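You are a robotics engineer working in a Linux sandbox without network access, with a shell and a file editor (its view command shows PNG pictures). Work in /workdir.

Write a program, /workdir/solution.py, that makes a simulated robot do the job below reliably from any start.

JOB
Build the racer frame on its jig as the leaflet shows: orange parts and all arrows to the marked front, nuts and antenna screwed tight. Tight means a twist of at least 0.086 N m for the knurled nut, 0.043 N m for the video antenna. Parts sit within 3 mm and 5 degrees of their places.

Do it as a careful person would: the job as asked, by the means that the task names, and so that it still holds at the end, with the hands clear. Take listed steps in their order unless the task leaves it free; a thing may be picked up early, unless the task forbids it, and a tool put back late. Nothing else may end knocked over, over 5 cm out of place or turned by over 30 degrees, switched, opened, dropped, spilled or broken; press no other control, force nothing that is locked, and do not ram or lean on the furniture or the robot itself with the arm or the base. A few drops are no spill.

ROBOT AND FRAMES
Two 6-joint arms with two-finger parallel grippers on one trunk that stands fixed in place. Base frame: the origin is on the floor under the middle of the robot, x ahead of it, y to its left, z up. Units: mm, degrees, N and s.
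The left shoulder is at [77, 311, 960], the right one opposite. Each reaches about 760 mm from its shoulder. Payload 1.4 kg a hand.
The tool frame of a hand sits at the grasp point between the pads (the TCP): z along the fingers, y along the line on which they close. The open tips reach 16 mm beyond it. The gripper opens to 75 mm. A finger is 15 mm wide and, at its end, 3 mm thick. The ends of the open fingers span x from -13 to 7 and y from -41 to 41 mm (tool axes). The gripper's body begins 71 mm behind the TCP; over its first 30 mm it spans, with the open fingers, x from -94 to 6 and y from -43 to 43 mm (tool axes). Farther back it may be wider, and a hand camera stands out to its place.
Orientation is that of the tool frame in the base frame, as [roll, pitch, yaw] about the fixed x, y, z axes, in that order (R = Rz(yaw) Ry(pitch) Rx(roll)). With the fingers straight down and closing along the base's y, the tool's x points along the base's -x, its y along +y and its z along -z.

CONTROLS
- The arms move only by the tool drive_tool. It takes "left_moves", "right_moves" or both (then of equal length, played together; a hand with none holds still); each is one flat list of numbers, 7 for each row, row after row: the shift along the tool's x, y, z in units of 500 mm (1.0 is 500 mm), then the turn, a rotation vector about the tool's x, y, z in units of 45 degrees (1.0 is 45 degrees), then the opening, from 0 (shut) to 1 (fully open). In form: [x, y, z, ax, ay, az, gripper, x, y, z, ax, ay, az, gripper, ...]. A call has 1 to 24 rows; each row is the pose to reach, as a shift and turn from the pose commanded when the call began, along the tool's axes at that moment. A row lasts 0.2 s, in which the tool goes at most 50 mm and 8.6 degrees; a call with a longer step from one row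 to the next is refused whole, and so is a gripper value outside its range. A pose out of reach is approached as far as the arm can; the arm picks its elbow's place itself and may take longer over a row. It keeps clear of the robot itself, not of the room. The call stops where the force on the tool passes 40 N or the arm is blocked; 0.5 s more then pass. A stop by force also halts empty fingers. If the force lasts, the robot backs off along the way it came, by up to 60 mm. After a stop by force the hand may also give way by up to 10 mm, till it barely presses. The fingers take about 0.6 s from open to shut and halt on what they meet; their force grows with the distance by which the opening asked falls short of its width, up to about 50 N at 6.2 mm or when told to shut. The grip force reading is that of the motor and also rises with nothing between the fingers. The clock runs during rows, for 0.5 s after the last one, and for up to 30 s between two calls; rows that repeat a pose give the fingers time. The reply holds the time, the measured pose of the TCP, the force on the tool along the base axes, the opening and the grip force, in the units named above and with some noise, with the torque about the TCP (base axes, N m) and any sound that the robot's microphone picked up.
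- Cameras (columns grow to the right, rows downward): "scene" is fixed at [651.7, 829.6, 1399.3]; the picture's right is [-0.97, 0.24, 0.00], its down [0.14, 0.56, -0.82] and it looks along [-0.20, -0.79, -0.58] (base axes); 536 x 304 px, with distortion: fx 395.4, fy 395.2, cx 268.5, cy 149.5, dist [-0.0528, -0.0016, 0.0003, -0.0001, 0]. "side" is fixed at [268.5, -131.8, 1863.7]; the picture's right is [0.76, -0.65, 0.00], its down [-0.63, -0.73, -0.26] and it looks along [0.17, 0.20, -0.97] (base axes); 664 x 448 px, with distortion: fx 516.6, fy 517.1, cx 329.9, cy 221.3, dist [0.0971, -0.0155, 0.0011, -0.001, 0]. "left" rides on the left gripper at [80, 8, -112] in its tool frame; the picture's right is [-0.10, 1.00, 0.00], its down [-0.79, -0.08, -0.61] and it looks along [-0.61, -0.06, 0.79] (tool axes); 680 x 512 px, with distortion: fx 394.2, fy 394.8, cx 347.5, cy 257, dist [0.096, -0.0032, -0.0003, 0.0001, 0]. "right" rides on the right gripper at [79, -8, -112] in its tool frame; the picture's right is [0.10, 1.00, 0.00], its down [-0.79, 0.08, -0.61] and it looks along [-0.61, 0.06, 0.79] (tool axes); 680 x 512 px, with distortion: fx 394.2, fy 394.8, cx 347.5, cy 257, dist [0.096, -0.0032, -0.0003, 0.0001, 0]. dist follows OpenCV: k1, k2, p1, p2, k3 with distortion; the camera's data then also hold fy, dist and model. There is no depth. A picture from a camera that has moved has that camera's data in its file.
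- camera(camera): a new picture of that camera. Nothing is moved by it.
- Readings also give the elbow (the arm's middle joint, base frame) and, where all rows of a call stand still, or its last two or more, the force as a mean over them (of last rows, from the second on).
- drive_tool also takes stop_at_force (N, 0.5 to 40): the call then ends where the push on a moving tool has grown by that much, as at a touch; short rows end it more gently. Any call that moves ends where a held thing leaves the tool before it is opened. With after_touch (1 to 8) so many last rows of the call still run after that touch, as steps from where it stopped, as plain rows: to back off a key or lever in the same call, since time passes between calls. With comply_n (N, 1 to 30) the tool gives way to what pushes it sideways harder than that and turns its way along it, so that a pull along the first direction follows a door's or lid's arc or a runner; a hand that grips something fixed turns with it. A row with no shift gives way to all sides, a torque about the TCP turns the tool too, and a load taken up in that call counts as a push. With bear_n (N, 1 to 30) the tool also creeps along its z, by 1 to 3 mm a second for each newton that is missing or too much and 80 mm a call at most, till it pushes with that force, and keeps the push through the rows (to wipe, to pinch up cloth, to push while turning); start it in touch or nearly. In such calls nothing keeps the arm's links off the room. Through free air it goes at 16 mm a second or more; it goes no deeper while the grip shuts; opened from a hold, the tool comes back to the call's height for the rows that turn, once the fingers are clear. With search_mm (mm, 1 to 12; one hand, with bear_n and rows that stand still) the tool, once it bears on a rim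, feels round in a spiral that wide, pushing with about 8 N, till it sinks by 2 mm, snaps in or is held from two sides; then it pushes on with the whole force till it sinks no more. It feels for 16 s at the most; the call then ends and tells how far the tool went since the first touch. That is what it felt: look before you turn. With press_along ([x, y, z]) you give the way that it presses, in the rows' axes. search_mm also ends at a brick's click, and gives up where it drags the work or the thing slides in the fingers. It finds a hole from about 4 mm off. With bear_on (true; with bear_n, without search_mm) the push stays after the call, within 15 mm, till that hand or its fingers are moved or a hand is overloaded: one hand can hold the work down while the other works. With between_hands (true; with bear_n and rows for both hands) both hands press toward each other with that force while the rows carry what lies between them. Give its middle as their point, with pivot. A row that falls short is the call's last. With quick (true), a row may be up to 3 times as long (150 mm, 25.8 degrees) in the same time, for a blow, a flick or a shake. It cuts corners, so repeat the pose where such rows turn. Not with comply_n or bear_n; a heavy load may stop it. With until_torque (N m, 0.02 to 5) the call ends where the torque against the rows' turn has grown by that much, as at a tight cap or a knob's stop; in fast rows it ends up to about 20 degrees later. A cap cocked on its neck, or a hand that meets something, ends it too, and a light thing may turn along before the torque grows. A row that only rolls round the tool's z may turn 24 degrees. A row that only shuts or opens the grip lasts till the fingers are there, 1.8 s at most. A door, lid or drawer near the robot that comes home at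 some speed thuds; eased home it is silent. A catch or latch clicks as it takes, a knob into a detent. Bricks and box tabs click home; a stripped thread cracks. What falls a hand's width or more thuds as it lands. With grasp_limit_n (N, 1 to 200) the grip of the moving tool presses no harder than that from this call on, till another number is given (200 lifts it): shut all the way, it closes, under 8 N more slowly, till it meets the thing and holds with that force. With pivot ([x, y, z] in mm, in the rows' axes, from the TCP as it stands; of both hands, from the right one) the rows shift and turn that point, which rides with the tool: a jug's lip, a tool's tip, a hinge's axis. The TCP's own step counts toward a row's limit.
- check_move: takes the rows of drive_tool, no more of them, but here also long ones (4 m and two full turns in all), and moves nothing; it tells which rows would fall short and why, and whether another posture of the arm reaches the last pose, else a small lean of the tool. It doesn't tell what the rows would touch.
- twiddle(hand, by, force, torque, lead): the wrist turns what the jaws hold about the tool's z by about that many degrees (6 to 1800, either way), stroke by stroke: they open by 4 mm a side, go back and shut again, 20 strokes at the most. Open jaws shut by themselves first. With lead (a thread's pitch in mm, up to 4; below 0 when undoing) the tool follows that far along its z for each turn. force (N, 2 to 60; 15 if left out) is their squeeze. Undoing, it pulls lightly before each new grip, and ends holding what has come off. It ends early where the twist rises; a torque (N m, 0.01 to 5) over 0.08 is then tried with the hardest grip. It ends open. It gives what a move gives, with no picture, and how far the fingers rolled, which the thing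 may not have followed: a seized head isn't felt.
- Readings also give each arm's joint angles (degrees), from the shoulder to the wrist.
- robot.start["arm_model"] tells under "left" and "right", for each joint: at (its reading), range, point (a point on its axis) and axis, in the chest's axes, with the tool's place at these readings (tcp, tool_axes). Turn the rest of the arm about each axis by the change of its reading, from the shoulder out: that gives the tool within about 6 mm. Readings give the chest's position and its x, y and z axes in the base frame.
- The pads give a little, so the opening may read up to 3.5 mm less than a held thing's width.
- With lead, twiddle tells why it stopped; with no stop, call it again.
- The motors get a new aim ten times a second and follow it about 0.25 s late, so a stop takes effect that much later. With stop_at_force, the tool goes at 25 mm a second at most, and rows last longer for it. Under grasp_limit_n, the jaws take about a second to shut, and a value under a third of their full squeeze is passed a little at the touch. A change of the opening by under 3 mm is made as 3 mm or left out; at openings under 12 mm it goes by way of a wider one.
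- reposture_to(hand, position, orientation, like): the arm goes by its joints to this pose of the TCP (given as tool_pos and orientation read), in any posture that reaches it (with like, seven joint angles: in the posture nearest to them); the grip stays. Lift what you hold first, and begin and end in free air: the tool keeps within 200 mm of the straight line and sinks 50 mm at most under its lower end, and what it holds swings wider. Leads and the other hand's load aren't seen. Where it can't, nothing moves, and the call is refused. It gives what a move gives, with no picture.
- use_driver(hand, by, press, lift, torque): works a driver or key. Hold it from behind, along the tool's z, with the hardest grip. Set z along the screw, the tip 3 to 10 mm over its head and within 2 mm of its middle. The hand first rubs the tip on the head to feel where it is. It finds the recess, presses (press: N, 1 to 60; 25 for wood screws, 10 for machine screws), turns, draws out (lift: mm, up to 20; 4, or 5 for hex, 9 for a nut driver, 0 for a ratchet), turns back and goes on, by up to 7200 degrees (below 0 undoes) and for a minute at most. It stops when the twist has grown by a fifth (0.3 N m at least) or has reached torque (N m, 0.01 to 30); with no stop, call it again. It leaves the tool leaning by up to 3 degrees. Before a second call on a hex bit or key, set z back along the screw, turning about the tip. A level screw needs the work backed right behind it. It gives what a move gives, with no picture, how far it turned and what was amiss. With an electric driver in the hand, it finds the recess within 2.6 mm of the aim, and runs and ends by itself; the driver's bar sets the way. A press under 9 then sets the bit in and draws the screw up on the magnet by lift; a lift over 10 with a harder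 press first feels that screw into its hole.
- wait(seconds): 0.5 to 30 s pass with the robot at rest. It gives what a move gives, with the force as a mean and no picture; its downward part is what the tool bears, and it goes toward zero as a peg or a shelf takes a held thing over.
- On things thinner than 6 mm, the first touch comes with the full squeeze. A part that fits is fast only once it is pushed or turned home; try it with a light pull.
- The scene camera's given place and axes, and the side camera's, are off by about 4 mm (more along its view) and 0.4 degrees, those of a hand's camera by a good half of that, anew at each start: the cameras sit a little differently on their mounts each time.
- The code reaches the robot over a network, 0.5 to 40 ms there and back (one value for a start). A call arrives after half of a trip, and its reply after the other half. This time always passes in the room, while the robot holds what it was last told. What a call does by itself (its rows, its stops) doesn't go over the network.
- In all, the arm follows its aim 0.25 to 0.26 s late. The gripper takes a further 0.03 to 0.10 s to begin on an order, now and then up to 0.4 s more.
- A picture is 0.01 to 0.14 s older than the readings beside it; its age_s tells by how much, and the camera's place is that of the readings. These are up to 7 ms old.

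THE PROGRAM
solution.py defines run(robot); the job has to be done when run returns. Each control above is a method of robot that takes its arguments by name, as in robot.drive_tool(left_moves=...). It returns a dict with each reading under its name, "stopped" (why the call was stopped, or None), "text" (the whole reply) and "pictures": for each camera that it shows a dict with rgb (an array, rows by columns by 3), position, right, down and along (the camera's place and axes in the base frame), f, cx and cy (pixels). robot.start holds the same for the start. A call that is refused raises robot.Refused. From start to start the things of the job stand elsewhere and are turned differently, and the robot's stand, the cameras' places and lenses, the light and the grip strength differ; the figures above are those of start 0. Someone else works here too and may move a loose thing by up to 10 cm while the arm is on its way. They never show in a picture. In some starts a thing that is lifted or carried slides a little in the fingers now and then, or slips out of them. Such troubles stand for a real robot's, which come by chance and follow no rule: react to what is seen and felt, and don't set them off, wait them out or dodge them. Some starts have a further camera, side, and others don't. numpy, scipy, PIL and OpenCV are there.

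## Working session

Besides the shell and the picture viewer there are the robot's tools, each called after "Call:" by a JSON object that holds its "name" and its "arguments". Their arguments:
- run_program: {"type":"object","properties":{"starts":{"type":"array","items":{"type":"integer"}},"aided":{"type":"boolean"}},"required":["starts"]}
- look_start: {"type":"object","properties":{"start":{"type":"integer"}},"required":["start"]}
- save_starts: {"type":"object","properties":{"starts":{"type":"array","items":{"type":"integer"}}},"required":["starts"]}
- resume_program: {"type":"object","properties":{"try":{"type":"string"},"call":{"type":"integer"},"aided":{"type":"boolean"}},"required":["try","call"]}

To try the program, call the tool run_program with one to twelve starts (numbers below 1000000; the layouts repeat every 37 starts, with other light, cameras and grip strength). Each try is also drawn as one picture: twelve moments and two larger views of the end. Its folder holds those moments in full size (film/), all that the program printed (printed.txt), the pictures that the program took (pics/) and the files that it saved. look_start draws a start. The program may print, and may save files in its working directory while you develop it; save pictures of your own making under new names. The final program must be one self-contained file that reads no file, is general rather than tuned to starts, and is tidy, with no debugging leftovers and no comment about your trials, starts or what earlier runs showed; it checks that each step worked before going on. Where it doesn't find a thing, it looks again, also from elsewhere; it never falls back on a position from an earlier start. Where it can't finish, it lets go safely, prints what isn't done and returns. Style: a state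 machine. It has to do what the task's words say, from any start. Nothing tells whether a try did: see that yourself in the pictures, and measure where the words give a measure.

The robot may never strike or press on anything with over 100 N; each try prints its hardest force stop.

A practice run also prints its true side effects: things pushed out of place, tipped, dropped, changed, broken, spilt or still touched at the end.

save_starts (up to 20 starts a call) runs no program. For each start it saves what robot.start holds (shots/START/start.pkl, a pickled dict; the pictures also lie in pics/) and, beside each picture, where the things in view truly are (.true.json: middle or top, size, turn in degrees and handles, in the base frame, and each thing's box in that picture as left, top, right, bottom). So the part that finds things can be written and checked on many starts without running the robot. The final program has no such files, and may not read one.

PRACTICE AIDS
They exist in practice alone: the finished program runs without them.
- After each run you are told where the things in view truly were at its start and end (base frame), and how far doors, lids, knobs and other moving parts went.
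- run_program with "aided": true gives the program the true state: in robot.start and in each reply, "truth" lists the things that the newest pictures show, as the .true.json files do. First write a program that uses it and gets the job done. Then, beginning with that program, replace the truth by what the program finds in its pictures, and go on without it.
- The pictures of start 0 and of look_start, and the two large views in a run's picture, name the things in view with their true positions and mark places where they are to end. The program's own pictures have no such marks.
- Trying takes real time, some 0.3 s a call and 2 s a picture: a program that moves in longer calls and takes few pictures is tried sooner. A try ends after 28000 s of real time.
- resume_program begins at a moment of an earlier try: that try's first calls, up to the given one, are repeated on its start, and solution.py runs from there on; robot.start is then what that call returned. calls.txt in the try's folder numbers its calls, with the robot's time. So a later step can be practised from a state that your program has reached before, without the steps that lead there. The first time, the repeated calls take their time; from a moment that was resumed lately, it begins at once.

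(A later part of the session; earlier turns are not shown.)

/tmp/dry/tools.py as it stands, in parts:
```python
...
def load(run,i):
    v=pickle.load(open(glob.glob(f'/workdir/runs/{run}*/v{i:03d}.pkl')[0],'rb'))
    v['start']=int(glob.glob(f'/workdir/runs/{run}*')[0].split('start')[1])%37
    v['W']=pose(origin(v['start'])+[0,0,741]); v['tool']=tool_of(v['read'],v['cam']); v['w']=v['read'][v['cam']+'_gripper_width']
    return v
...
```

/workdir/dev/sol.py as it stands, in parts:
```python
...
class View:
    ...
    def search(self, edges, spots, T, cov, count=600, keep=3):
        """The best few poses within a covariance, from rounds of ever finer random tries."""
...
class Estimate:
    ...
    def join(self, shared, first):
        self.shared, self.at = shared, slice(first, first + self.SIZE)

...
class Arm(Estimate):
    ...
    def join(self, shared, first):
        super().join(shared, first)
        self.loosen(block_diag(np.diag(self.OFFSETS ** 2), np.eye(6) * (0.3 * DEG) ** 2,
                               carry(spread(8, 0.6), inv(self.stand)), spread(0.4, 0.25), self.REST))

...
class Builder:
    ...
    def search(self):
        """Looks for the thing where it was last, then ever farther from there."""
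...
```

```bash
cd /workdir; sed -n 2220,2710p solution.py
```

```text
def let_go(world, arm, opening, T=None):
    """Opens the fingers; the thing is then taken to lie at T, or where it is."""
    thing = arm.held
    T = thing.place if T is None else T
    thing.set(T, doubt_about(T, thing.kind.middle, [1, 1, 1], [1, 1, 1.5]))
    thing.holder = arm.held = None
    arm.jaws(opening)


def set_down(world, move):
    arm, thing, place = move.arm, move.thing, move.place
    travel(world, arm, raised(place @ inv(thing.T), 20))
    check_hold(arm)
    world.look(arm)
    low = apply(inv(place @ inv(thing.T)), apply(place, thing.kind.middle) * [1, 1, 0])[None]
    corners = apply(place @ inv(thing.T), hand_corners(move.detail))
    lift = max(0.3, (np.where(hand_corners(0)[:, 2] > 0, 0.5, 7) - corners[:, 2] + ground(corners, 3)).max())
    arm.settle(raised(place @ inv(thing.T), lift + 6), 2, 2, 3, low)
    arm.settle(raised(place @ inv(thing.T), lift), 2, 0.9, 3, low)
    let_go(world, arm, move.detail, place)
    rise(arm, 40)
    world.look(arm, wanted=thing)


class Fitting:
    """Brings a held thing down over its pins, watched by both hands' cameras.

    The frame lies loose in its jig and tips at a light push on one pin. So the holes are
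    lined up in free air, dipped only a little, and go deeper once the pictures show them on.
    """

    def __init__(self, world, thing, seat):
        self.world, self.thing, self.seat, self.arm = world, thing, seat, thing.holder
        self.rest = world.frame.T
        self.tips, self.levels = pin_tips(thing, seat)
        self.seen, self.drift = False, np.zeros(6)

    def tool_at(self, height):
        return raised(self.rest @ self.seat, height) @ inv(self.thing.T)

    def holes(self):
        return apply(self.thing.T, self.thing.kind.holes)

    def offsets(self, level):
        """For the holes that meet their pins at a level: where they are, from the pins' tips."""
        holes = apply(inv(self.world.frame.T) @ self.thing.place, self.thing.kind.holes)
        return (holes - self.tips)[np.abs(self.levels - level) < 1]

    def gauge(self, level):
        """The worst miss of those holes, and their depth on the pins."""
        d = self.offsets(level)
        return np.linalg.norm(d[:, :2], axis=1).max(), -d[:, 2].mean()

    def look(self, touched):
        world = self.world
        if touched:
            world.disturb(1.5)
        fits = world.look(self.arm, self.arm.other)
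        check_hold(self.arm)
        self.seen = world.frame in fits and world.frame_share(fits) > SEEN_WELL
        if self.seen and self.gauge(self.levels.max())[1] < -1:
            self.rest = world.frame.T

    def approach(self):
        world, arm, first = self.world, self.arm, self.levels.max()
        travel(world, arm, self.tool_at(first + 12))
        check_hold(arm)
        part = apply(raised(self.rest @ self.seat, first), thin(self.thing.kind.cloud, 40))
        pins = apply(self.rest, np.vstack([self.tips - down * UP for down in np.linspace(0, 12, 24 // len(self.tips))]))
        watch(world, arm, [self.tool_at(h) for h in (first, 0, first + 30)], np.vstack([part, pins]))
        self.look(False)

    def line_up(self, level, touched):
        for _ in range(4):
            if min(self.arm.joints(self.tool_at(h))[1] for h in (level + 4, level - 4)) < 0:
                raise Trouble(f"the {self.thing.kind.name} is out of reach of its pins in this grasp")
            self.arm.settle(self.tool_at(level + 3.5), 0.6, 1.5, 5, self.holes())
            self.look(touched)
            miss, depth = self.gauge(level)
            if miss < 0.75 and self.seen:
                break
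            touched = depth > -1

    def dip(self, level):
        """Dips the holes onto their pins. Tells whether they went on; if not, the next dip allows for the drift."""
        for push in range(3):
            self.arm.trim_for_descent()
            self.arm.trim -= self.drift * (push == 0)
            self.lower(level - 2.7)
            self.look(True)
            miss, depth = self.gauge(level)
            if self.seen and depth > 1.4 and miss < 1.4:
                return True
            if miss > (1.1 if depth > -1 else 1.5) or angle_between(self.rest, self.world.frame.T) > 2:
                break
        self.drift[:2] = np.clip(self.drift[:2] + 0.55 * self.seen * self.offsets(level)[:, :2].mean(0), -2.5, 2.5)
        return False

    def lower(self, height):
        if not self.arm.move([self.tool_at(height)], mm=8, degrees=2):
            raise Trouble(f"the {self.thing.kind.name} ran into something")
        return self.arm.off(self.tool_at(height), self.holes())

    def enter(self, level):
        for attempt in range(6):
            self.line_up(level, attempt > 0 or level < self.levels.max() - 1)
            if self.dip(level):
                return
            self.lower(level + 7)
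        raise Trouble(f"the {self.thing.kind.name} does not go onto its pins")

    def slide(self, start, end):
        for height in np.linspace(start, end, 2 + int(abs(start - end) / 9))[1:]:
            self.arm.retrim(np.array([0.5, 0.5, 0.3, 0.3, 0.3, 0.3]))
            self.lower(height)
        self.look(True)
        self.gauge(self.levels.min())

    def meet_thread(self, level, release):
        """Goes on down to where the thread begins. Tells whether the thing got there."""
        for _ in range(3):
            miss, depth = self.gauge(level)
            if self.seen and level - depth < release + 1.0:
                return True
            if miss > 1.4 or angle_between(self.rest, self.world.frame.T) > 2:
                break
            self.slide(release, release - 0.5)
        return False

    def run(self, release):
        self.approach()
        first, last = self.levels.max(), self.levels.min()
        for _ in range(3):
            self.enter(first)
            if last < first - 1:
                self.enter(last)
            self.slide(last - 3, release)
            if not self.thing.kind.thread or self.meet_thread(last, release):
                return
            self.lower(first + 7)
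        raise Trouble(f"the {self.thing.kind.name} does not reach its thread")


def start_thread(world, arm, axis):
    """Gives the held thing its first turn, so that it has caught its thread when it is let go."""
    park(world, arm.other)
    grasp = inv(axis) @ arm.tool
    runs = sweeps(arm, axis, grasp, arm.held.width + 5, world.obstacles())
    end = max(-150, min((run[-1] for run in runs if run[0] >= -10 > run[-1]), default=0))
    if end and arm.move(orbit(arm, shift(z=-0.3) @ axis, grasp, 0, end, 12), **BRISK):
        arm.held.turned = -end


class Screwing:
    """Turns a nut or the antenna down its thread, stroke by stroke, and counts the degrees.

    The far threads are out of an upright hand's reach, so the fingers may lean, and a stroke
    swings the whole hand about the thread's axis. It bears down a little, which keeps the frame
    in its jig. The squeeze bounds the twist: the pads slip before a thread is harmed.
    """

    SLOW, SPARE = 150, 750

    def __init__(self, world, thing):
        self.world, self.thing, self.thread = world, thing, thing.kind.thread
        self.width = thing.kind.widths[0]
        self.opening = self.width + 9
        self.arm, self.grasp, self.first, self.last = best_sweep(world, thing, self.opening)
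        self.contact = apply(inv(self.grasp), thing.kind.touches[:1])
        self.axis = pose((world.frame.T @ thing.goal)[:3, 3])

    def left(self):
        """The degrees left to the seat, by the count."""
        return max(0, self.thread.degrees - self.thing.turned)

    def place(self, lift=0.0):
        return raised(self.axis, self.thread.length * self.left() / self.thread.degrees + lift)

    def tool_at(self, yaw, lift=0.0):
        return self.place(lift) @ turn(z=yaw) @ self.grasp

    def arc(self, start, end, pace, lift=0.0):
        return orbit(self.arm, self.place(lift), self.grasp, start, end, pace)

    def look(self):
        """Sees that the frame is still in its jig. Gives the thing's height over its seat in the picture."""
        world, thing = self.world, self.thing
        thing.set(self.place(), doubt_about(self.place(), thing.kind.middle, [0.5, 0.5, 0.8], [0.7, 0.7, 5]))
        fits = world.look(self.arm, wanted=thing)
        self.axis = pose((world.frame.T @ thing.goal)[:3, 3])
        if world.frame_share(fits) < SEEN_BADLY:
            raise Trouble("the frame is not seen in its jig")
        return thing.T[2, 3] - self.axis[2, 3]

    def settle(self, yaw):
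        """Nudges the fingers round the thing, rather low than high; the trim stays the one that suits a swing."""
        arm, trim, tool = self.arm, self.arm.trim, self.tool_at(yaw, -0.8)
        for _ in range(4):
            if arm.settle(tool, 1.8, 2.5, 1, self.contact) or max(arm.off(tool, self.contact)) > 7:
                break
        arm.trim = trim
        if max(arm.off(tool, self.contact)) > 5:
            raise Trouble(f"the fingers do not get round the {self.thing.kind.name}")

    def approach(self):
        world, arm, kind = self.world, self.arm, self.thing.kind
        lift = kind.cloud[:, 2].max() - kind.touches[0][2] + self.thread.depth + 8
        yaws = np.linspace(self.last, self.first, 13)
        way = np.array([self.tool_at(yaw, lift) for yaw in yaws])
        if arm.spacing(way, self.opening).min() < 2 * ARMS_APART:
            park(world, arm.other)
        room = arm.joints(way)[1]
        start, *_, end = yaws[room >= min(1, np.sort(room)[-2])]
        travel(world, arm, self.tool_at(start, lift), self.opening)
        self.look()
        arm.move(self.arc(start, end, 20, lift), hold=1, **BRISK)
        self.look()
        arm.retrim()
        self.settle(end)
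        if end < self.first:
            self.swing_back(end)

    def swing_back(self, start):
        """Opens the fingers and brings them round to where a stroke begins."""
        arm = self.arm
        if not arm.move(self.arc(start, self.first, 20), self.opening, wait=1, **BRISK):
            raise Trouble("the hand ran into something")
        sideways, height = arm.off(self.tool_at(self.first), self.contact)
        arm.retrim(0.4)
        if sideways > 2.5 or not -4 < height < 2.2:
            self.settle(self.first)

    def stroke(self, span, pace, squeeze, **stop):
        """Grips, turns clockwise, lets go and swings back. Gives the degrees turned, and whether the twist ended it."""
        arm, thing, trim = self.arm, self.thing, self.arm.trim
        end = max(self.last, self.first - span)
        if arm.move(self.arc(self.first, end, pace, -1.2), 0, wait=1, grasp_limit_n=squeeze, **BRISK, **stop):
            yaw = end
        else:
            middle = (self.first + end) / 2
            yaw = middle + wrap(heading(arm.tool @ inv(self.tool_at(middle))))
        held, firm, arm.trim = abs(arm.opening - self.width + 1.5) < 4, "torque" in arm.stop, trim
        if not held:
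            raise Trouble(f"the fingers lost the {thing.kind.name}")
        thing.turned += self.first - yaw
        self.swing_back(yaw)
        return self.first - yaw, firm

    def run_down(self):
        """Spins the thing till it is nearly on its seat."""
        looked = self.left()
        for _ in range(80):
            if self.left() < self.SLOW + 30:
                break
            self.stroke(self.left() - self.SLOW, 17, self.thread.spin)
            if looked - self.left() > 420:
                self.look()
                looked = self.left()

    def tighten(self):
        """Slow, hard strokes, till the thread's torque ends three in a row. Tells whether it did."""
        stops = 0
        for _ in range(3 + math.ceil((self.left() + self.SPARE) / min(100, self.first - self.last))):
            turned, firm = self.stroke(100, 8, self.thread.squeeze, until_torque=self.thread.torque)
            stops = stops + 1 if firm and turned < 30 else int(firm)
            if stops == 3:
                return True
        return False

    def run(self):
        """A thing that stands on its seat while the pads slip on it, far past its count, is tight too."""
        self.approach()
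        self.run_down()
        stopped = self.tighten()
        height = self.look()
        rise(self.arm, 30)
        if height > 2.2 or not stopped and self.thing.turned < self.thread.degrees + 2 * self.SPARE:
            raise Trouble(f"the {self.thing.kind.name} is not tight on its seat")


# ---------------------------------------------------------------- the job

def seat_of_motor(x, y):
    return shift(80 * x, 80 * y, 20) @ turn(z=math.degrees(math.atan2(y, x)))


STEPS = ([("blue", seat_of_motor(1, y)) for y in (-1, 1)] + [("orange", seat_of_motor(-1, y)) for y in (-1, 1)]
         + [("clamp", shift(z=25)), ("speed", shift(z=27)), ("flight", shift(z=35)),
            ("tail", shift(OUTER, 0, 20)), ("cage", shift(-OUTER, 0, 20)), ("top", shift(z=51))]
         + [("nut", shift(x * OUTER, y * OUTER, 53)) for x in (1, -1) for y in (1, -1)]
         + [("antenna", shift(OUTER + STUD[0], 0, 52.9))])
SURVEY = [(1, 0, 0), (1, 0, -250), (1, -160, -270), (0, 0, 0), (0, -50, 230), (0, -140, 60)]
SEARCH = np.array(list(itertools.product((-140, 10), range(-330, 331, 132))), float)


def seen(thing, fits):
    return thing in fits and fits[thing].share > SEEN_WELL - 0.1


class Builder:
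    """The job as a state machine: each state does one thing and returns the next state."""

    PATIENCE = 90

    def __init__(self, robot):
        self.world = World(robot)
        self.steps = list(STEPS)
        self.thing = self.move = None
        self.lookups, self.shun = [], []
        self.effort = self.blocks = 0
        self.misfit = False

    def run(self, state):
        while state:
            try:
                self.effort += 1
                state = state()
            except Trouble as trouble:
                self.effort += 5
                state = self.recover
            if state and self.effort > self.PATIENCE:
                state = self.give_up

    def view(self, arm, x, y, distance=300, wanted=None):
        """Looks at a point of the board. Gives the fits."""
        tool = viewpoint(arm, (x, y, 0), distance)
        if tool is None:
            return {}
        travel(self.world, arm, tool, None if arm.held else OPEN)
        return self.world.look(arm, wanted=wanted)

    def survey(self):
        for side, x, y in SURVEY:
            self.view(self.world.arms[side], x, y)
        return self.choose

    def choose(self):
        """Plans the next carry."""
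        if not self.steps:
            return self.finish
        world, (key, seat) = self.world, self.steps[0]
        for arm in world.arms:
            if arm.held and (self.misfit or arm.held.kind is not world.kinds[key]):
                return self.carry(plan(world, arm.held, None))
        world.kept_clear = None
        if self.thing and self.thing.goal is not None:
            return self.screw if self.thing.turned > 500 else self.check
        free = [t for t in world.things if t.kind is world.kinds[key] and t.goal is None]
        known = [t for t in free if t.holder] or [t for t in free if t is self.thing and t.lying] or [t for t in free if t.lying]
        if not known:
            self.thing = self.thing or free[0]
            return self.search
        self.lookups = []
        known.sort(key=lambda thing: norm(thing.place[:2, 3] - seat[:2, 3]))
        for self.thing in known:
            move = plan(world, self.thing, world.frame.T @ seat, self.shun, min(self.blocks // 2, 2))
            if move:
                return self.carry(move)
        return self.make_way

    def carry(self, move):
        if move is None:
            raise Trouble("there is no place to put a thing down")
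        self.move = move
        return self.fetch if move.thing.lying else self.mount if move.station.seat else self.put_down

    def make_way(self):
        """With no way to the seat: puts the thing down, looks for it anew, or clears a neighbour away."""
        world, thing = self.world, self.thing
        self.blocks += 1
        self.effort += 3
        if thing.holder:
            return self.carry(plan(world, thing, None, slack=min(self.blocks // 2, 2)))
        if self.blocks % 2 == 0:
            tree = cKDTree(apply(thing.T, thing.kind.cloud))
            gaps = {t: tree.query(apply(t.T, t.kind.cloud))[0].min() for t in world.lying() if t.goal is None and t is not thing}
            near = sorted((t for t in gaps if gaps[t] < 45), key=gaps.get)
            if near and plan(world, thing, world.frame.T @ self.steps[0][1], without=near):
                world.kept_clear = apply(thing.T, thing.kind.middle)[:2]
                for move in filter(None, (plan(world, t, None) for t in near)):
                    return self.carry(move)
        thing.lose()
        return self.search

    def search(self):
        """Looks for the thing where it was last, then ever farther from there."""
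        if not self.lookups:
            last = np.array([-80, -200]) if self.thing.last is None else self.thing.last[:2]
            spots = SEARCH + RNG.uniform(-25, 25, SEARCH.shape)
            self.lookups = [last] + sorted(spots, key=lambda spot: norm(spot - last))
        x, y = self.lookups.pop(0)
        arm = min(self.world.arms, key=lambda a: abs(a.stand[1, 3] - y) + RNG.uniform(0, 150))
        self.view(arm, x, y, RNG.uniform(230, 290), self.thing)
        return self.choose

    def fetch(self):
        self.shun.append(self.move.tool)
        self.misfit, self.move.thing.turned = False, 0.0
        if reach_for(self.world, self.move):
            grip(self.world, self.move)
        self.shun.pop()
        return self.choose

    def put_down(self):
        set_down(self.world, self.move)
        return self.choose

    def mount(self):
        world, thing, arm, release = self.world, self.thing, self.move.arm, self.move.detail
        seat = inv(world.frame.T) @ self.move.place
        self.misfit = True
        Fitting(world, thing, seat).run(release)
        if thing.kind.thread:
            start_thread(world, arm, world.frame.T @ seat)
        let_go(world, arm, thing.width + 5, world.frame.T @ raised(seat, release if thing.kind.thread else 0))
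        thing.goal = seat
        rise(arm, entry_height(thing, seat)[0] + 10)
        return self.check

    def check(self):
        """Sees whether the thing sits on its pins; if not, it is fetched anew from where it is."""
        world, thing = self.world, self.thing
        world.disturb(1.0)
        near = [arm for arm in world.arms if norm(arm.tool[:2, 3]) < 330]
        fits = world.look(*near, wanted=thing)
        for arm in world.arms:
            if not (seen(thing, fits) and world.on_pins(thing)):
                world.disturb(1.0)
                fits = self.view(arm, *thing.goal[:2, 3], 220, thing) or fits
        if not seen(thing, fits):
            thing.lose()
            raise Trouble(f"the {thing.kind.name} is not seen on the frame")
        if not world.on_pins(thing):
            thing.goal = None
            raise Trouble(f"the {thing.kind.name} does not sit on its pins")
        return self.screw if thing.kind.thread else self.advance

    def screw(self):
        Screwing(self.world, self.thing).run()
        return self.advance

    def advance(self):
        self.world.build_in(self.thing)
        self.steps.pop(0)
        self.thing, self.shun, self.effort, self.blocks = None, [], 0, 0
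        return self.choose

    def free_hands(self):
        for arm in self.world.arms:
            if slipped(arm):
                arm.held.lose()
            if not arm.held and arm.grip * OPEN < arm.opening + 1 < 50:
                arm.jaws(arm.opening + 11)
            if arm.tool[2, 3] < 130:
                rise(arm, 40)
            step_aside(self.world, arm)

    def recover(self):
        """Frees the hands from the work after a mishap, and looks at it."""
        world = self.world
        self.free_hands()
        world.disturb(1.0)
        world.look(*[arm for arm in world.arms if arm.tool[2, 3] < 200], wanted=self.thing)
        return self.choose

    def give_up(self):
        """Puts down what is held and tells what is left."""
        world = self.world
        with contextlib.suppress(Trouble):
            self.free_hands()
        for arm in world.arms:
            with contextlib.suppress(Trouble):
                move = plan(world, arm.held, None, slack=2) if arm.held else None
                if move:
                    set_down(world, move)
        print("Not done:", ", ".join(world.kinds[key].name for key, _ in self.steps))
        return self.finish()

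    def finish(self):
        for arm in self.world.arms:
            with contextlib.suppress(Trouble):
                park(self.world, arm)


def run(robot):
    builder = Builder(robot)
    builder.run(builder.survey)
```

```bash
cd /workdir/dev; cat an_arms.py; echo; cat hook.py; grep -n '#D$' ../src/*.py
```

```text
import sys,glob,pickle,json,os,re,numpy as np
O=json.load(open('origins.json'))
for d in sorted(glob.glob(f'/workdir/runs/{sys.argv[1]}_start*')):
    o=np.array(O[int(d.split('start')[1])%37]);marks={};n=0
    for l in open(d+'/log.txt'):
        m=re.search(r' film (\d+)',l)
        if m: n=int(m[1])
        if 'STATE advance' in l: marks[n]=1
    cur={};out=[];fr=None
    fs=sorted(glob.glob(d+'/l[0-9]*.pkl'),key=lambda f:int(os.path.basename(f)[1:-4]));ms=sorted(marks)
    for f in fs:
        k=int(os.path.basename(f)[1:-4])
        while ms and k>ms[0]: ms.pop(0);out.append(''.join('%2d'%cur[q] if q in cur else ' .' for q in((1,-1),(1,1),(-1,-1),(-1,1))))
        for t in pickle.load(open(f,'rb'))[2] or []:
            p=np.array(t['centre'])-o
            if 'motor' in t['name'] and abs(abs(p[0])-51)<5 and abs(abs(p[1])-51)<5 and p[2]<42: cur[int(np.sign(p[0])),int(np.sign(p[1]))]=round(((4*t['yaw'])%360-180)/4)
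    out.append(''.join('%2d'%cur[q] for q in((1,-1),(1,1),(-1,-1),(-1,1))))
    print(d[-3:],'|'.join(out[3:]))

import pickle,os,time,json,traceback
class Spy:
    def __init__(s,robot): s.r=robot;s.start=robot.start;s.Refused=robot.Refused;s.truth=None;s.all={}
    def __getattr__(s,name):
        f=getattr(s.r,name)
        def call(**k):
            r=f(**k);NOTE['calls']+=1;NOTE['t']=r.get('t',NOTE['t'])
            if r.get('truth') and name=='camera': 
                s.truth=r['truth']
                for t in s.truth:
                    s.all={k:v for k,v in s.all.items() if not(v['name']==t['name'] and (t['name'][:3] not in('ora','blu','knu') or norm(np.array(v['centre'])-t['centre'])<12))};s.all[t['name'],tuple(t['centre'])]=t
            if name!='camera':
                extra=[l for l in r.get('text','').split('\n') if l and not l.startswith(('left_','right_','chest','t:','left joints allow','right joints allow','every row is','truth'))]
                if extra: note('  REPLY',name,' | '.join(extra)[:330])
            if name=='camera' and CFG.get('raw',1): RAW[k['camera']]=r['pictures'][k['camera']]
            return r
        return call
RAW={}
CFG=json.load(open('/workdir/dev/cfg.json'))
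class P(pickle.Pickler):
    def persistent_id(s,o):
        if isinstance(o,Spy) or type(o).__name__=='NoRobot': return ('robot',)
        if isinstance(o,type) and globals().get(o.__name__) is o: return ('cls',o.__name__)
        if isinstance(o,Kind) and o.name!='bottom plate': return ('kind',o.name)
        if isinstance(o,Station): return ('none',)
class U(pickle.Unpickler):
    def persistent_load(s,p):
        if p[0]=='robot': return s.robot
        if p[0]=='cls': return globals()[p[1]]
        if p[0]=='none': return None
        return [k for k in s.kinds.values() if k.name==p[1]][0]
def load_state(path,robot):
    u=U(open(path,'rb'));u.robot=robot;u.kinds=all_kinds();return u.load()
def checkpoint(builder,state):
    note('STATE',state.__name__,'wall',round(time.time()-T0),'cpu',round(time.process_time()))
    if state.__name__ in CFG.get('keep',('choose','screw')): P(open(f"ck{NOTE['calls']:04d}.pkl",'wb')).dump((builder,state.__name__,FILM['n']))
    if NOTE['calls']>CFG.get('max_calls',1e9) or len(STEPS)-len(builder.steps)>=CFG.get('max_steps',99) or os.path.exists('stop') or os.path.exists('/workdir/stop') or time.time()-T0>CFG.get('max_wall',1e9): raise KeyboardInterrupt
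_look=World.look
def look(self,*arms,wanted=None):
    if CFG.get('raw',1):
        import io;b=io.BytesIO();P(b).dump((self,arms,wanted))
    n=FILM['n'];RAW.clear();out=_look(self,*arms,wanted=wanted)
    if CFG.get('raw',1):
        import zlib
        pics={k:{**p,'rgb':cv2.imencode('.png',p['rgb'])[1]} for k,p in RAW.items()}
        pickle.dump((zlib.compress(b.getvalue(),1),pics,self.robot.truth),open(f'l{n:03d}.pkl','wb'))
    return out
World.look=look
Builder.defaults=dict(lookups=[],shun=[],effort=0,blocks=0,misfit=False)
def run(robot):
    global T0;T0=time.time()
    spy=Spy(robot);NOTE['file']=open('log.txt','w');FILM['dir']='.'
    try:
        if robot.start.get('t',0)>0:
            path=CFG['resume'];builder,name,FILM['n']=load_state(path,spy);NOTE['calls']=int(path[-8:-4]);state=getattr(builder,name);builder.__dict__.update({**Builder.defaults,**builder.__dict__})
        else: builder=Builder(spy);state=builder.survey
        if 'prepare' in globals(): state=prepare(builder,state) or state
        builder.run(state)
    except KeyboardInterrupt: print('halted')
    except Exception: note(traceback.format_exc());print(traceback.format_exc()[-600:])
    note('END');print('steps left',len(builder.steps))
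def trace(arm,aims):
    with open('trace.txt','a') as f: f.write(json.dumps([NOTE['calls'],arm.hand,[backward(a)[0].round(6).tolist() for a in [arm.aim]+list(aims)],backward(arm.read)[0].round(6).tolist(),arm.force.tolist(),arm.torque.tolist(),NOTE['t'],arm.held is not None])+'\n')
TK={'orange motor arm':((-44,0,20),0),'blue motor arm':((-44,0,20),0),'arm clamp':((0,0,1),90),'top plate':((0,0,2),90),'speed controller':((0,0,4),90),'flight controller':((0,0,4),90),'knurled nut':((0,0,5),0),'camera cage':((-19.7,0,15.3),90),'tail mount':((18.2,0,19.4),90),'video antenna':((0,0,27),90),'bottom plate':((0,0,40),90)}
def truth_report(world,truth,org):
    out=[]
    for th in world.lying():
        c,yaw=TK[th.kind.name];p=apply(th.T,c);ts=[t for t in truth or [] if t['name']==th.kind.name]
        if ts:
            t=min(ts,key=lambda t:norm(np.array(t['centre'])-org-p));d=p-(np.array(t['centre'])-org)
            out.append(f"{th.kind.name[:6]} {d[0]:.1f},{d[1]:.1f},{d[2]:.1f}"+(f",{wrap((heading(th.T)-t['yaw']-yaw)*360/th.kind.twin)*th.kind.twin/360:.0f}d" if th.kind.twin else '')+(f" tilt{t['tilt']}/{lean(th.T):.0f}" if t['tilt'] or lean(th.T)>2 else ''))
    return '; '.join(out)
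_choose=Builder.choose
def choose(self):
    st=int(os.getcwd().split('start')[1])%37
    org=np.array(json.load(open('/workdir/dev/origins.json'))[st])
    if self.world.robot.truth: note('TRUTH',truth_report(self.world,list(self.world.robot.all.values()),org),'| missing',[t.kind.name for t in self.world.missing()])
    if CFG.get('survey_only'): raise KeyboardInterrupt
    return _choose(self)
Builder.choose=choose
../src/40_arm.py:193:        self.squeeze = reply[self.hand + "_gripper_force"]  #D
../src/40_arm.py:299:        note('mount', self.hand, fit.share, twist(inv(self.rig) @ inv(fit.T)))  #D
../src/40_arm.py:315:            trace(self, part)  #D
../src/40_arm.py:319:                note('stopped', self.hand, reply["stopped"], twist(inv(self.aim) @ self.read))  #D
../src/40_arm.py:363:        note('  off', off.mean(0), -self.miss(tool)[3:] / DEG, 'worst', np.linalg.norm(off[:, :2], axis=1).max(), 'trim', self.trim * [1, 1, 1, 57, 57, 57], 'F', self.force)  #D
../src/60_world.py:48:    note('board', best[0], twist(best[1]))  #D
../src/60_world.py:186:            note('  camera not placed', arm.hand)  #D
../src/60_world.py:188:                film(view, [board, *guesses.values()], arm, self)  #D
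../src/60_world.py:213:        note('look', arm.hand, 'board', board.share, len(board.edges), 'moved', twist(inv(T @ arm.tool) @ board.T @ arm.tool) * [1, 1, 1, 57, 57, 57], ' '.join(f'{t.kind.name[:5]}:{g.share:.2f}/{g.tint:.1f}/{len(g.edges)}' for t, g in guesses.items() if len(g.edges) > 11))  #D
../src/60_world.py:215:            note('  gone', thing.kind.name)  #D
../src/60_world.py:222:        film(view, [board, *guesses.values()], arm, self)  #D
../src/60_world.py:262:                note('  astray', arm.hand, fit.share, other.share, twist(arm.mount @ board.T @ inv(arm.mount @ other.T)) * [1, 1, 1, 57, 57, 57])  #D
../src/60_world.py:292:                note('  jumped', thing.kind.name, fit.share, other.share, twist(inv(guess.T) @ other.T) * [1, 1, 1, 57, 57, 57])  #D
../src/60_world.py:307:        note('  rival', kind.name, own, rival)  #D
../src/60_world.py:335:        note('  found', kind.name, T[:3, 3], 'yaw', heading(T), 'lean', lean(T), 'share', best.share, best.tint, best.exposed, 'dist', thing.near)  #D
../src/70_plan.py:319:    note('  route', arm.hand, 'to', goal[:3, 3], 'spare', best[0], 'height', height, 'rows', len(best[1]))  #D
../src/70_plan.py:361:    i = min(options)[1] if options else 0  #D
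../src/70_plan.py:362:    note('  lookout', arm.hand, tdesc(tools[i]), 'sight', sight[i], 'cos', float(unit(sight[i]) @ own), 'cost', min(options, default=[0])[0], cost[i], 'apart', apart[i], len(options))  #D
../src/75_skills.py:13:    arm.off(path[-1], np.zeros((1, 3)))  #D
../src/75_skills.py:51:        note('  watch way', idle.spacing(path, OPEN).min())  #D
../src/75_skills.py:96:    note('gripped', thing.kind.name, arm.opening, 'for', width)  #D
../src/75_skills.py:170:        note('  gauge', level, d.mean(0), 'worst', np.linalg.norm(d[:, :2], axis=1).max(), 'frame', twist(inv(self.rest) @ self.world.frame.T) * [1, 1, 1, 57, 57, 57], self.seen)  #D
../src/75_skills.py:216:        note('not engaged', self.drift[:2])  #D
../src/75_skills.py:248:        note('NOTE thread not met')  #D
../src/75_skills.py:271:    note('first turn', end)  #D
../src/75_skills.py:293:        note('NOTE sweep', self.arm.hand, tdesc(self.tool_at(self.first)), self.first, self.last)  #D
../src/75_skills.py:314:        note('  height', thing.T[2, 3] - self.axis[2, 3], 'left', self.left(), twist(inv(self.place()) @ thing.T) * [1, 1, 1, 57, 57, 57], 'frame', twist(world.frame.T) * [1, 1, 1, 57, 57, 57], world.frame_share(fits), getattr(fits.get(thing), 'share', 0), true_turn(thing, world))  #D
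../src/75_skills.py:362:            arm.off(self.tool_at(end), self.contact)  #D
../src/75_skills.py:367:        note('  stroke open', arm.opening, arm.squeeze, 'T', arm.torque, 'F', arm.force, 'turned', self.first - yaw, arm.stop)  #D
../src/75_skills.py:391:            self.look()  #D
../src/75_skills.py:392:            note('NOTE tighten', firm, 'after', turned, true_turn(self.thing, self.world))  #D
../src/75_skills.py:405:        note('NOTE screwed', stopped, height, self.thing.turned)  #D
../src/80_job.py:37:            checkpoint(self, state)  #D
../src/80_job.py:42:                note('TROUBLE', trouble)  #D
../src/80_job.py:89:        tell_plan(self)  #D
../src/80_job.py:95:        note('NOTE make way', thing.kind.name, self.blocks)  #D
../src/80_job.py:156:        note('SEATED', thing.kind.name, twist(inv(world.frame.T @ thing.goal) @ thing.T) * [1, 1, 1, 57, 57, 57], 'frame', twist(world.frame.T) * [1, 1, 1, 57, 57, 57], getattr(fits.get(thing), 'share', 0))  #D
```

```bash
cd /workdir/dev; python3 an_arms.py 030 | head -80; ls ../runs/030_start144 | head -30
```

```text
134  0 1 1 0| 0 1 1 0| 0 1 1 0| 0 1 1 0| 0 1 1 0| 0 1 1 0| 0 1 1 0| 2-1 0-2| 2-2 1-3| 2-2 0-3| 2-1 1-2| 2-2 1-3
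144  0 0 0 0| 0 0 0 0| 0 0 0 0| 0 0 0 0| 0-1 1 0| 0 0 0 0| 0 0 0 0| 2 1 1-2| 1 0 1-2| 1 1 1-2| 1 0 1-2| 1 1 1-2
148  0 0 0 0| 0 0 0 0| 0 0 0-1| 0 0 0-1| 0 0 0-1| 0 0 0-1| 0 0 0-1| 2-1 0-3| 1-2 0-3| 1-2-1-3| 1-2-1-3| 1-1 0-2
151 -1 0-1 0| 0 0-1 0| 0 0-1 0| 0 0-1 0| 0 0-1 0| 0 1-1 0| 0 1-1 0| 3-1-1-2| 2-2-1-3| 2-1 0-2| 2-1 0-2| 2-2-1-3
155  1 1 0 0| 1 1 0 0| 1 1 0 0| 1 1 0 0| 1 1 0 0| 1 1 1 0| 1 1 1 0| 3 0 1-1| 2 0 1-1| 2 0 1-1| 2 0 1-1| 2 0 1-1
157  1-1 0 0| 1-1 0 0| 1-1 0 0| 1-1 0 0| 1-1 0 0| 0 0 0 0| 0 0 0 0| 1-1 0-3| 1-1 0-3| 1-1 0-2| 2 0 0-2| 1-1 0-2
158  2 0 0 0| 2 0 0 0| 2 0 0 0| 2 0 0 0| 2 0 0 0| 2 0 0 0| 2 0 0 0| 2 0 0-2| 2-1 0-2| 2-1 0-1| 2 0 0-1| 2-1 0-1
164  0 3 1 0| 0 2 1 0| 0 2 1 0| 0 2 1 0| 0 2 1 0| 0 2-2 1| 0 2-2 1| 2 2-2 1| 2 2-1 1| 2 2-2 1| 2 2-2 1| 2 2-2 1
168  0-1 0 0|-1 0 1 0|-1 0 1 0|-1 0 1 0|-1-1 1 0|-1-1 1 0|-1-1 1 0| 2-2 1-2| 1-2 0-3| 2-2 0-2| 2-1 0-2| 2-2 0-3
169  0 0 0 0| 0 1 0 0| 0 1 0 0| 0 1 0 0| 0 1 0 0| 0 1 0 0| 0 1 0 0| 1-1 0-3| 2-1 0-2| 2-1 0-2| 1-1 0-2| 1-1 0-2
179 -1 0-1 0| 0 0-1-1| 0 0-1-1| 0 0-1-1| 0 0-1-1| 0 0-1-1| 0 0-1-1| 2 0 0-2| 2 0 0-2| 1 0 0-2| 1-1-1-3| 1-1-1-3
182  0 1 0 0| 0 1 0 0| 0 1 0 0| 0 1 0 0| 0 1 0 0| 0 1 0 0| 0 1 0 0| 1 1 0-1| 1 1-1-1| 1 1-1-1| 1 1-1-1| 1 1-1-1
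calls.txt
ck0014.pkl
ck0025.pkl
ck0033.pkl
ck0049.pkl
ck0082.pkl
ck0093.pkl
ck0100.pkl
ck0110.pkl
ck0120.pkl
ck0125.pkl
ck0134.pkl
ck0190.pkl
ck0201.pkl
ck0206.pkl
ck0216.pkl
ck0258.pkl
ck0261.pkl
ck0271.pkl
ck0306.pkl
ck0330.pkl
ck0342.pkl
ck0371.pkl
ck0387.pkl
ck0408.pkl
ck0424.pkl
ck0465.pkl
ck0480.pkl
ck0485.pkl
ck0487.pkl
```

```bash
cd /workdir/dev; cat > an_arms2.py <<'E'
import sys,glob,pickle,json,os,re,numpy as np
O=json.load(open('origins.json'))
d=f'/workdir/runs/{sys.argv[1]}'
o=np.array(O[int(d.split('start')[1])%37]);ev={};n=0;adv=0
for l in open(d+'/log.txt'):
    m=re.search(r' film (\d+)',l)
    if m: n=int(m[1])
    if 'STATE advance' in l: adv+=1
    if 'STATE' in l or 'first turn' in l or 'NOTE sweep' in l or 'stroke open' in l: ev.setdefault(n,[]).append((adv,' '.join(l.split()[2:4]) if 'sweep' not in l else ' '.join(l.split()[2:])))
fs=sorted(glob.glob(d+'/l[0-9]*.pkl'),key=lambda f:int(os.path.basename(f)[1:-4]))
adv=0;cur={}
for f in fs:
    k=int(os.path.basename(f)[1:-4])
    es=[e for j in (k-1,k) for e in ev.pop(j,[])]
    if es: adv=es[-1][0]
    if not int(sys.argv[2])<=adv<=int(sys.argv[3]): continue
    fr=''
    for t in pickle.load(open(f,'rb'))[2] or []:
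        p=np.array(t['centre'])-o
        if 'motor' in t['name'] and abs(abs(p[0])-51)<5 and abs(abs(p[1])-51)<5 and p[2]<42: cur[int(np.sign(p[0])),int(np.sign(p[1]))]='%d(%d,%d)'%(round(((4*t['yaw'])%360-180)/4),p[0],p[1])
        if t['name'] in('bottom plate','top plate'): fr+=f" {t['name'][:3]} {p} {t['yaw']} {t['tilt']}"
    import itertools
    print(k,[f"{a}x{len(list(g))}" for a,g in itertools.groupby(e[1] for e in es)],' '.join(cur.get(q,'.') for q in((1,-1),(1,1),(-1,-1),(-1,1))),fr)
E
python3 an_arms2.py 030_start134 10 11; python3 an_arms2.py 030_start168 10 10;  python3 an_arms2.py 030_start169 10 10
```

```text
207 ['STATE advancex1', 'STATE choosex1', 'STATE fetchx1'] 0(51,-51) 1(51,52) 1(-51,-52) 0(-52,51)  top [-1.  0. 53.] -90.0 0
208 [] 0(51,-51) 1(51,52) 1(-51,-52) 0(-52,51)  top [-1.  0. 53.] -90.0 0
209 [] 0(51,-51) 1(51,52) 1(-51,-52) 0(-52,51)  top [-1.  0. 53.] -90.0 0
210 ['STATE choosex1', 'STATE mountx1'] 0(51,-51) 1(51,52) 1(-51,-52) 0(-52,51)  top [-1.  0. 53.] -90.0 0
211 [] 0(51,-51) 1(51,52) 1(-51,-52) 0(-52,51)  top [-1.  0. 53.] -90.0 0 bot [ 0.  0. 40.] -90.0 0
213 [] 0(51,-51) 1(51,52) 1(-51,-52) 0(-52,51)  top [-1.  0. 53.] -90.0 0 bot [ 0.  0. 40.] -90.0 0
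215 [] 0(51,-51) 1(51,52) 1(-51,-52) 0(-52,51)  top [-1.  0. 53.] -90.0 0 bot [ 0.  0. 40.] -90.0 0
217 [] 0(51,-51) 1(51,52) 1(-51,-52) 0(-52,51)  top [-1.  0. 53.] -90.0 0 bot [ 0.  0. 40.] -90.0 0
219 [] 0(51,-51) 1(51,52) 1(-51,-52) 0(-52,51)  top [-1.  0. 53.] -90.0 0 bot [ 0.  0. 40.] -90.0 0
221 ['first turnx1', 'STATE checkx1', 'STATE screwx1', 'NOTE sweep right y85t24 85 -15x1'] 0(51,-51) 0(51,51) 1(-51,-51) 0(-51,51)  top [ 0.  0. 53.] -90.0 0 bot [ 0.  0. 40.] -90.0 0
222 [] 0(51,-51) 0(51,51) 1(-51,-51) 0(-51,51)  top [ 0.  0. 53.] -90.0 0 bot [ 0.  0. 40.] -90.0 0
223 ['stroke openx5'] 0(51,-51) 0(51,51) 1(-51,-51) 0(-51,51)  top [ 0.  0. 53.] -90.0 0 bot [ 0.  0. 40.] -90.0 0
224 ['stroke openx5'] 0(51,-51) 0(51,51) 1(-51,-51) -1(-51,51)  top [ 0.  0. 53.] -90.0 0 bot [ 0.  0. 40.] -90.0 0
225 ['stroke openx5'] 0(51,-51) 0(51,51) 0(-51,-51) -1(-51,51)  top [ 0. -1. 53.] -90.0 0 bot [ 0.  0. 40.] -90.0 0
226 ['stroke openx5'] 1(52,-51) -1(52,50) 0(-51,-51) -2(-50,52)  top [ 1.  0. 53.] -90.0 0 bot [ 0.  0. 40.] -90.0 0
227 ['stroke openx1'] 1(52,-51) -2(52,50) -1(-52,-50) -3(-49,53)  top [ 1.  0. 53.] -90.0 0 bot [ 0.  0. 40.] -90.0 0
228 ['stroke openx1'] 1(53,-51) -2(52,50) -1(-52,-51) -3(-49,53)  top [ 0.  0. 53.] -90.0 0 bot [ 0.  0. 40.] -90.0 0
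229 ['stroke openx1'] 2(53,-50) -1(52,51) 0(-51,-51) -2(-50,52)  top [ 0.  0. 53.] -90.0 0 bot [ 0.  0. 40.] -90.0 0
230 ['stroke openx1'] 2(53,-51) -2(52,50) 0(-51,-51) -3(-49,53)  top [ 0.  0. 53.] -90.0 0 bot [ 0.  0. 40.] -90.0 0
231 ['stroke openx1'] 2(53,-50) -1(52,50) 0(-51,-52) -2(-50,52)  top [ 0.  0. 53.] -90.0 0 bot [ 0.  0. 40.] -90.0 0
232 ['stroke openx1'] 2(53,-50) -1(52,50) 0(-51,-52) -2(-50,52)  top [ 0.  0. 53.] -90.0 0 bot [ 0.  0. 40.] -90.0 0
233 [] 2(53,-50) -1(52,50) 0(-51,-52) -2(-50,52)  top [ 0.  0. 53.] -90.0 0 bot [ 0.  0. 40.] -90.0 0
234 ['STATE advancex1', 'STATE choosex1', 'STATE fetchx1'] 2(53,-50) -1(52,50) 0(-51,-52) -2(-50,52)  top [ 0.  0. 53.] -90.0 0 bot [ 0.  0. 40.] -90.0 0
235 [] 2(53,-50) -1(52,50) 0(-51,-52) -2(-50,52)  top [ 0.  0. 53.] -90.0 0
236 [] 2(53,-50) -1(52,50) 0(-51,-52) -2(-50,52)  top [ 0.  0. 53.] -90.0 0
237 [] 2(53,-50) -1(52,50) 0(-51,-52) -2(-50,52)  top [ 0.  0. 53.] -90.0 0
238 ['STATE choosex1', 'STATE mountx1'] 2(53,-50) -1(52,50) 0(-51,-52) -2(-50,52)  top [ 0.  0. 53.] -90.0 0
239 [] 2(53,-50) -1(52,50) 0(-51,-52) -2(-50,52)  top [ 0.  0. 53.] -90.0 0 bot [ 0.  0. 40.] -90.0 0
241 [] 2(53,-50) -1(52,50) 0(-51,-52) -2(-50,52)  top [ 0.  0. 53.] -90.0 0 bot [ 0.  0. 40.] -90.0 0
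243 [] 2(53,-50) -1(52,50) 0(-51,-52) -2(-50,52)  top [ 0.  0. 53.] -90.0 0 bot [ 0.  0. 40.] -90.0 0
245 [] 2(53,-51) -1(52,50) 0(-51,-52) -3(-49,52)  top [ 0.  0. 53.] -90.0 0 bot [ 0.  0. 40.] -90.0 0
247 ['first turnx1', 'STATE checkx1', 'STATE screwx1', 'NOTE sweep right y100t18 100 -45x1'] 2(53,-51) -1(52,50) 0(-51,-52) -3(-49,52)  top [ 0.  0. 53.] -90.0 0 bot [ 0.  0. 40.] -90.0 0
248 [] 2(53,-51) -1(52,50) 0(-51,-52) -3(-49,52)  top [ 0.  0. 53.] -90.0 0 bot [ 0.  0. 40.] -90.0 0
249 ['stroke openx3'] 2(53,-51) -1(52,50) 0(-51,-52) -3(-49,52)  top [ 0.  0. 53.] -90.0 0 bot [ 0.  0. 40.] -90.0 0
250 ['stroke openx3'] 2(53,-51) -1(52,50) 0(-51,-52) -3(-50,52)  top [ 0.  0. 53.] -90.0 0 bot [ 0.  0. 40.] -90.0 0
251 ['stroke openx3'] 2(52,-51) -2(51,50) 0(-52,-52) -3(-50,52)  top [-1.  0. 53.] -90.0 0 bot [ 0.  0. 40.] -90.0 0
252 ['stroke openx3'] 2(52,-51) -2(52,50) 0(-52,-52) -3(-50,52)  top [-1.  0. 53.] -90.0 0 bot [ 0.  0. 40.] -90.0 0
253 ['stroke openx3'] 2(52,-51) -2(52,50) 1(-51,-52) -3(-50,52)  top [-1.  0. 53.] -90.0 0 bot [ 0.  0. 40.] -90.0 0
254 ['stroke openx1'] 2(52,-51) -2(52,50) 1(-51,-52) -3(-50,52)  top [ 0.  0. 53.] -90.0 0 bot [ 0.  0. 40.] -90.0 0
255 ['stroke openx1'] 2(53,-51) -2(52,50) 1(-51,-52) -3(-50,52)  top [ 0.  0. 53.] -90.0 0 bot [ 0.  0. 40.] -90.0 0
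256 ['stroke openx1'] 2(53,-50) -1(51,50) 1(-50,-52) -2(-50,52)  top [ 0.  0. 53.] -90.0 0 bot [ 0.  0. 40.] -90.0 0
257 ['stroke openx1'] 2(53,-51) -2(52,50) 1(-51,-51) -3(-50,53)  top [ 0.  0. 53.] -90.0 0 bot [ 0.  0. 40.] -90.0 0
258 [] 2(52,-51) -2(52,50) 1(-51,-51) -3(-50,53)  top [ 0.  0. 53.] -90.0 0 bot [ 0.  0. 40.] -90.0 0
236 ['STATE advancex1', 'STATE choosex1', 'STATE fetchx1'] -1(51,-51) -1(52,51) 1(-52,-51) 0(-52,51)  top [-1.  0. 53.] -90.0 0
237 [] -1(51,-51) -1(52,51) 1(-52,-51) 0(-52,51)  top [-1.  0. 53.] -90.0 0
238 [] -1(51,-51) -1(52,51) 1(-52,-51) 0(-52,51)  top [-1.  0. 53.] -90.0 0
239 ['STATE choosex1', 'STATE mountx1'] -1(51,-51) -1(52,51) 1(-52,-51) 0(-52,51)  top [-1.  0. 53.] -90.0 0
240 [] -1(51,-51) -1(52,51) 1(-52,-51) 0(-52,51)  top [-1.  0. 53.] -90.0 0 bot [ 0.  0. 40.] -90.0 0
242 [] -1(51,-51) -1(52,51) 1(-52,-51) 0(-52,51)  top [-1.  0. 53.] -90.0 0 bot [ 0.  0. 40.] -90.0 0
244 [] -1(51,-51) -1(52,51) 1(-52,-51) 0(-52,51)  top [-1.  0. 53.] -90.0 0 bot [ 0.  0. 40.] -90.0 0
246 [] -1(51,-51) -1(52,51) 1(-52,-51) 0(-52,51)  top [-1.  0. 53.] -90.0 0 bot [ 0.  0. 40.] -90.0 0
248 [] -1(51,-51) 0(52,51) 1(-51,-51) 0(-52,51)  top [-1.  0. 53.] -90.0 0 bot [ 0.  0. 40.] -90.0 0
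250 [] -1(51,-51) 0(51,51) 1(-52,-51) 0(-52,51)  top [-1.  0. 53.] -90.0 0 bot [ 0.  0. 40.] -90.0 0
252 ['first turnx1', 'STATE checkx1', 'STATE screwx1', 'NOTE sweep left y10t36 10 -60x1'] -1(51,-51) 0(51,52) 1(-52,-51) 0(-52,51)  top [-1.  0. 53.] -90.0 0 bot [ 0.  0. 40.] -90.0 0
253 [] -1(51,-51) 0(51,52) 1(-52,-51) 0(-52,51)  top [-1.  0. 53.] -90.0 0 bot [ 0.  0. 40.] -90.0 0
254 ['stroke openx7'] -1(51,-51) 0(51,52) 1(-52,-51) 0(-52,51)  top [-1.  0. 53.] -90.0 0 bot [ 0.  0. 40.] -90.0 0
255 ['stroke openx7'] 0(51,-51) -2(52,50) 1(-51,-51) -2(-51,52)  top [ 0.  0. 53.] -90.0 0 bot [ 0.  0. 40.] -90.0 0
256 ['stroke openx7'] 0(51,-51) -2(52,50) 0(-51,-51) -3(-50,52)  top [ 0. -1. 53.] -90.0 0 bot [ 0.  0. 40.] -90.0 0
257 ['stroke openx7'] 1(52,-51) -2(52,50) 1(-51,-51) -3(-50,52)  top [ 0.  0. 53.] -90.0 0 bot [ 0.  0. 40.] -90.0 0
258 ['stroke openx1'] 2(52,-51) -2(52,50) 1(-51,-52) -3(-50,52)  top [ 0. -1. 53.] -90.0 0 bot [ 0.  0. 40.] -90.0 0
259 ['stroke openx1'] 2(52,-51) -2(52,50) 1(-51,-52) -3(-50,52)  top [ 0. -1. 53.] -90.0 0 bot [ 0.  0. 40.] -90.0 0
260 ['stroke openx1'] 2(52,-51) -2(52,50) 1(-51,-52) -3(-50,52)  top [ 0. -1. 53.] -90.0 0 bot [ 0.  0. 40.] -90.0 0
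261 ['stroke openx1'] 2(52,-51) -2(52,50) 1(-51,-52) -3(-50,52)  top [ 0.  0. 53.] -90.0 0 bot [ 0.  0. 40.] -90.0 0
262 ['stroke openx1'] 2(53,-50) -2(52,50) 1(-51,-52) -2(-50,53)  top [ 0.  0. 53.] -90.0 0 bot [ 0.  0. 40.] -90.0 0
263 ['stroke openx1'] 2(53,-50) -2(52,50) 1(-51,-52) -2(-50,52)  top [ 0.  0. 53.] -89.0 0 bot [ 0.  0. 40.] -90.0 0
264 [] 2(53,-50) -2(52,50) 1(-51,-52) -2(-50,52)  top [ 0.  0. 53.] -89.0 0 bot [ 0.  0. 40.] -90.0 0
208 ['STATE advancex1', 'STATE choosex1', 'STATE fetchx1'] 0(51,-51) 1(50,52) 0(-52,-51) 0(-51,51)  top [-1.  0. 53.] -90.0 0
209 [] 0(51,-51) 1(50,52) 0(-52,-51) 0(-51,51)  top [-1.  0. 53.] -90.0 0
210 [] 0(51,-51) 1(50,52) 0(-52,-51) 0(-51,51)  top [-1.  0. 53.] -90.0 0
211 ['STATE choosex1', 'STATE mountx1'] 0(51,-51) 1(50,52) 0(-52,-51) 0(-51,51)  top [-1.  0. 53.] -90.0 0
212 [] 0(51,-51) 1(50,52) 0(-52,-51) 0(-51,51)  top [-1.  0. 53.] -90.0 0 bot [ 0.  0. 40.] -90.0 0
214 [] 0(51,-51) 1(50,52) 0(-52,-51) 0(-51,51)  top [-1.  0. 53.] -90.0 0 bot [ 0.  0. 40.] -90.0 0
216 [] 0(51,-51) 1(50,52) 0(-52,-51) 0(-51,51)  top [-1.  0. 53.] -90.0 0 bot [ 0.  0. 40.] -90.0 0
218 [] 0(51,-51) 1(50,52) 0(-52,-51) 0(-51,51)  top [-1.  0. 53.] -90.0 0 bot [ 0.  0. 40.] -90.0 0
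220 ['first turnx1', 'STATE checkx1', 'STATE screwx1', 'NOTE sweep left y80t6 80 -150x1'] 0(51,-51) 0(50,51) 0(-52,-51) 0(-51,52)  top [ 0.  0. 53.] -90.0 0 bot [ 0.  0. 40.] -90.0 0
221 [] 0(51,-51) 0(50,51) 0(-52,-51) 0(-51,52)  top [ 0.  0. 53.] -90.0 0 bot [ 0.  0. 40.] -90.0 0
222 ['stroke openx2'] 0(51,-51) 0(50,51) 0(-52,-51) 0(-51,52)  top [ 0.  0. 53.] -90.0 0 bot [ 0.  0. 40.] -90.0 0
223 ['stroke openx2'] 0(51,-50) -1(51,51) 0(-52,-51) -2(-50,52)  top [ 0.  0. 53.] -90.0 0 bot [ 0.  0. 40.] -90.0 0
224 ['stroke openx2'] 0(51,-50) 0(51,51) 0(-52,-51) -2(-50,52)  top [-1.  0. 53.] -90.0 0 bot [ 0.  0. 40.] -90.0 0
225 ['stroke openx2'] 0(51,-51) 0(51,51) 0(-52,-51) -3(-50,53)  top [ 0.  0. 53.] -91.0 0 bot [ 0.  0. 40.] -90.0 0
226 ['stroke openx2'] 1(51,-50) -1(51,51) 0(-52,-51) -3(-50,53)  top [-1.  1. 53.] -90.0 0 bot [ 0.  0. 40.] -90.0 0
227 ['stroke openx1'] 1(52,-50) -1(52,51) 0(-52,-50) -3(-49,53)  top [ 0.  1. 53.] -90.0 0 bot [ 0.  0. 40.] -90.0 0
228 ['stroke openx1'] 1(51,-51) -1(51,50) 0(-52,-50) -3(-50,53)  top [-1.  0. 53.] -90.0 0 bot [ 0.  0. 40.] -90.0 0
229 ['stroke openx1'] 1(52,-51) -1(51,50) 0(-51,-51) -2(-50,52)  top [-1.  0. 53.] -90.0 0 bot [ 0.  0. 40.] -90.0 0
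230 ['stroke openx1'] 1(51,-51) -1(52,50) 0(-52,-51) -3(-50,53)  top [-1.  0. 53.] -90.0 0 bot [ 0.  0. 40.] -90.0 0
231 [] 1(51,-51) -1(51,50) 0(-52,-51) -3(-50,53)  top [-1.  0. 53.] -90.0 0 bot [ 0.  0. 40.] -90.0 0
```

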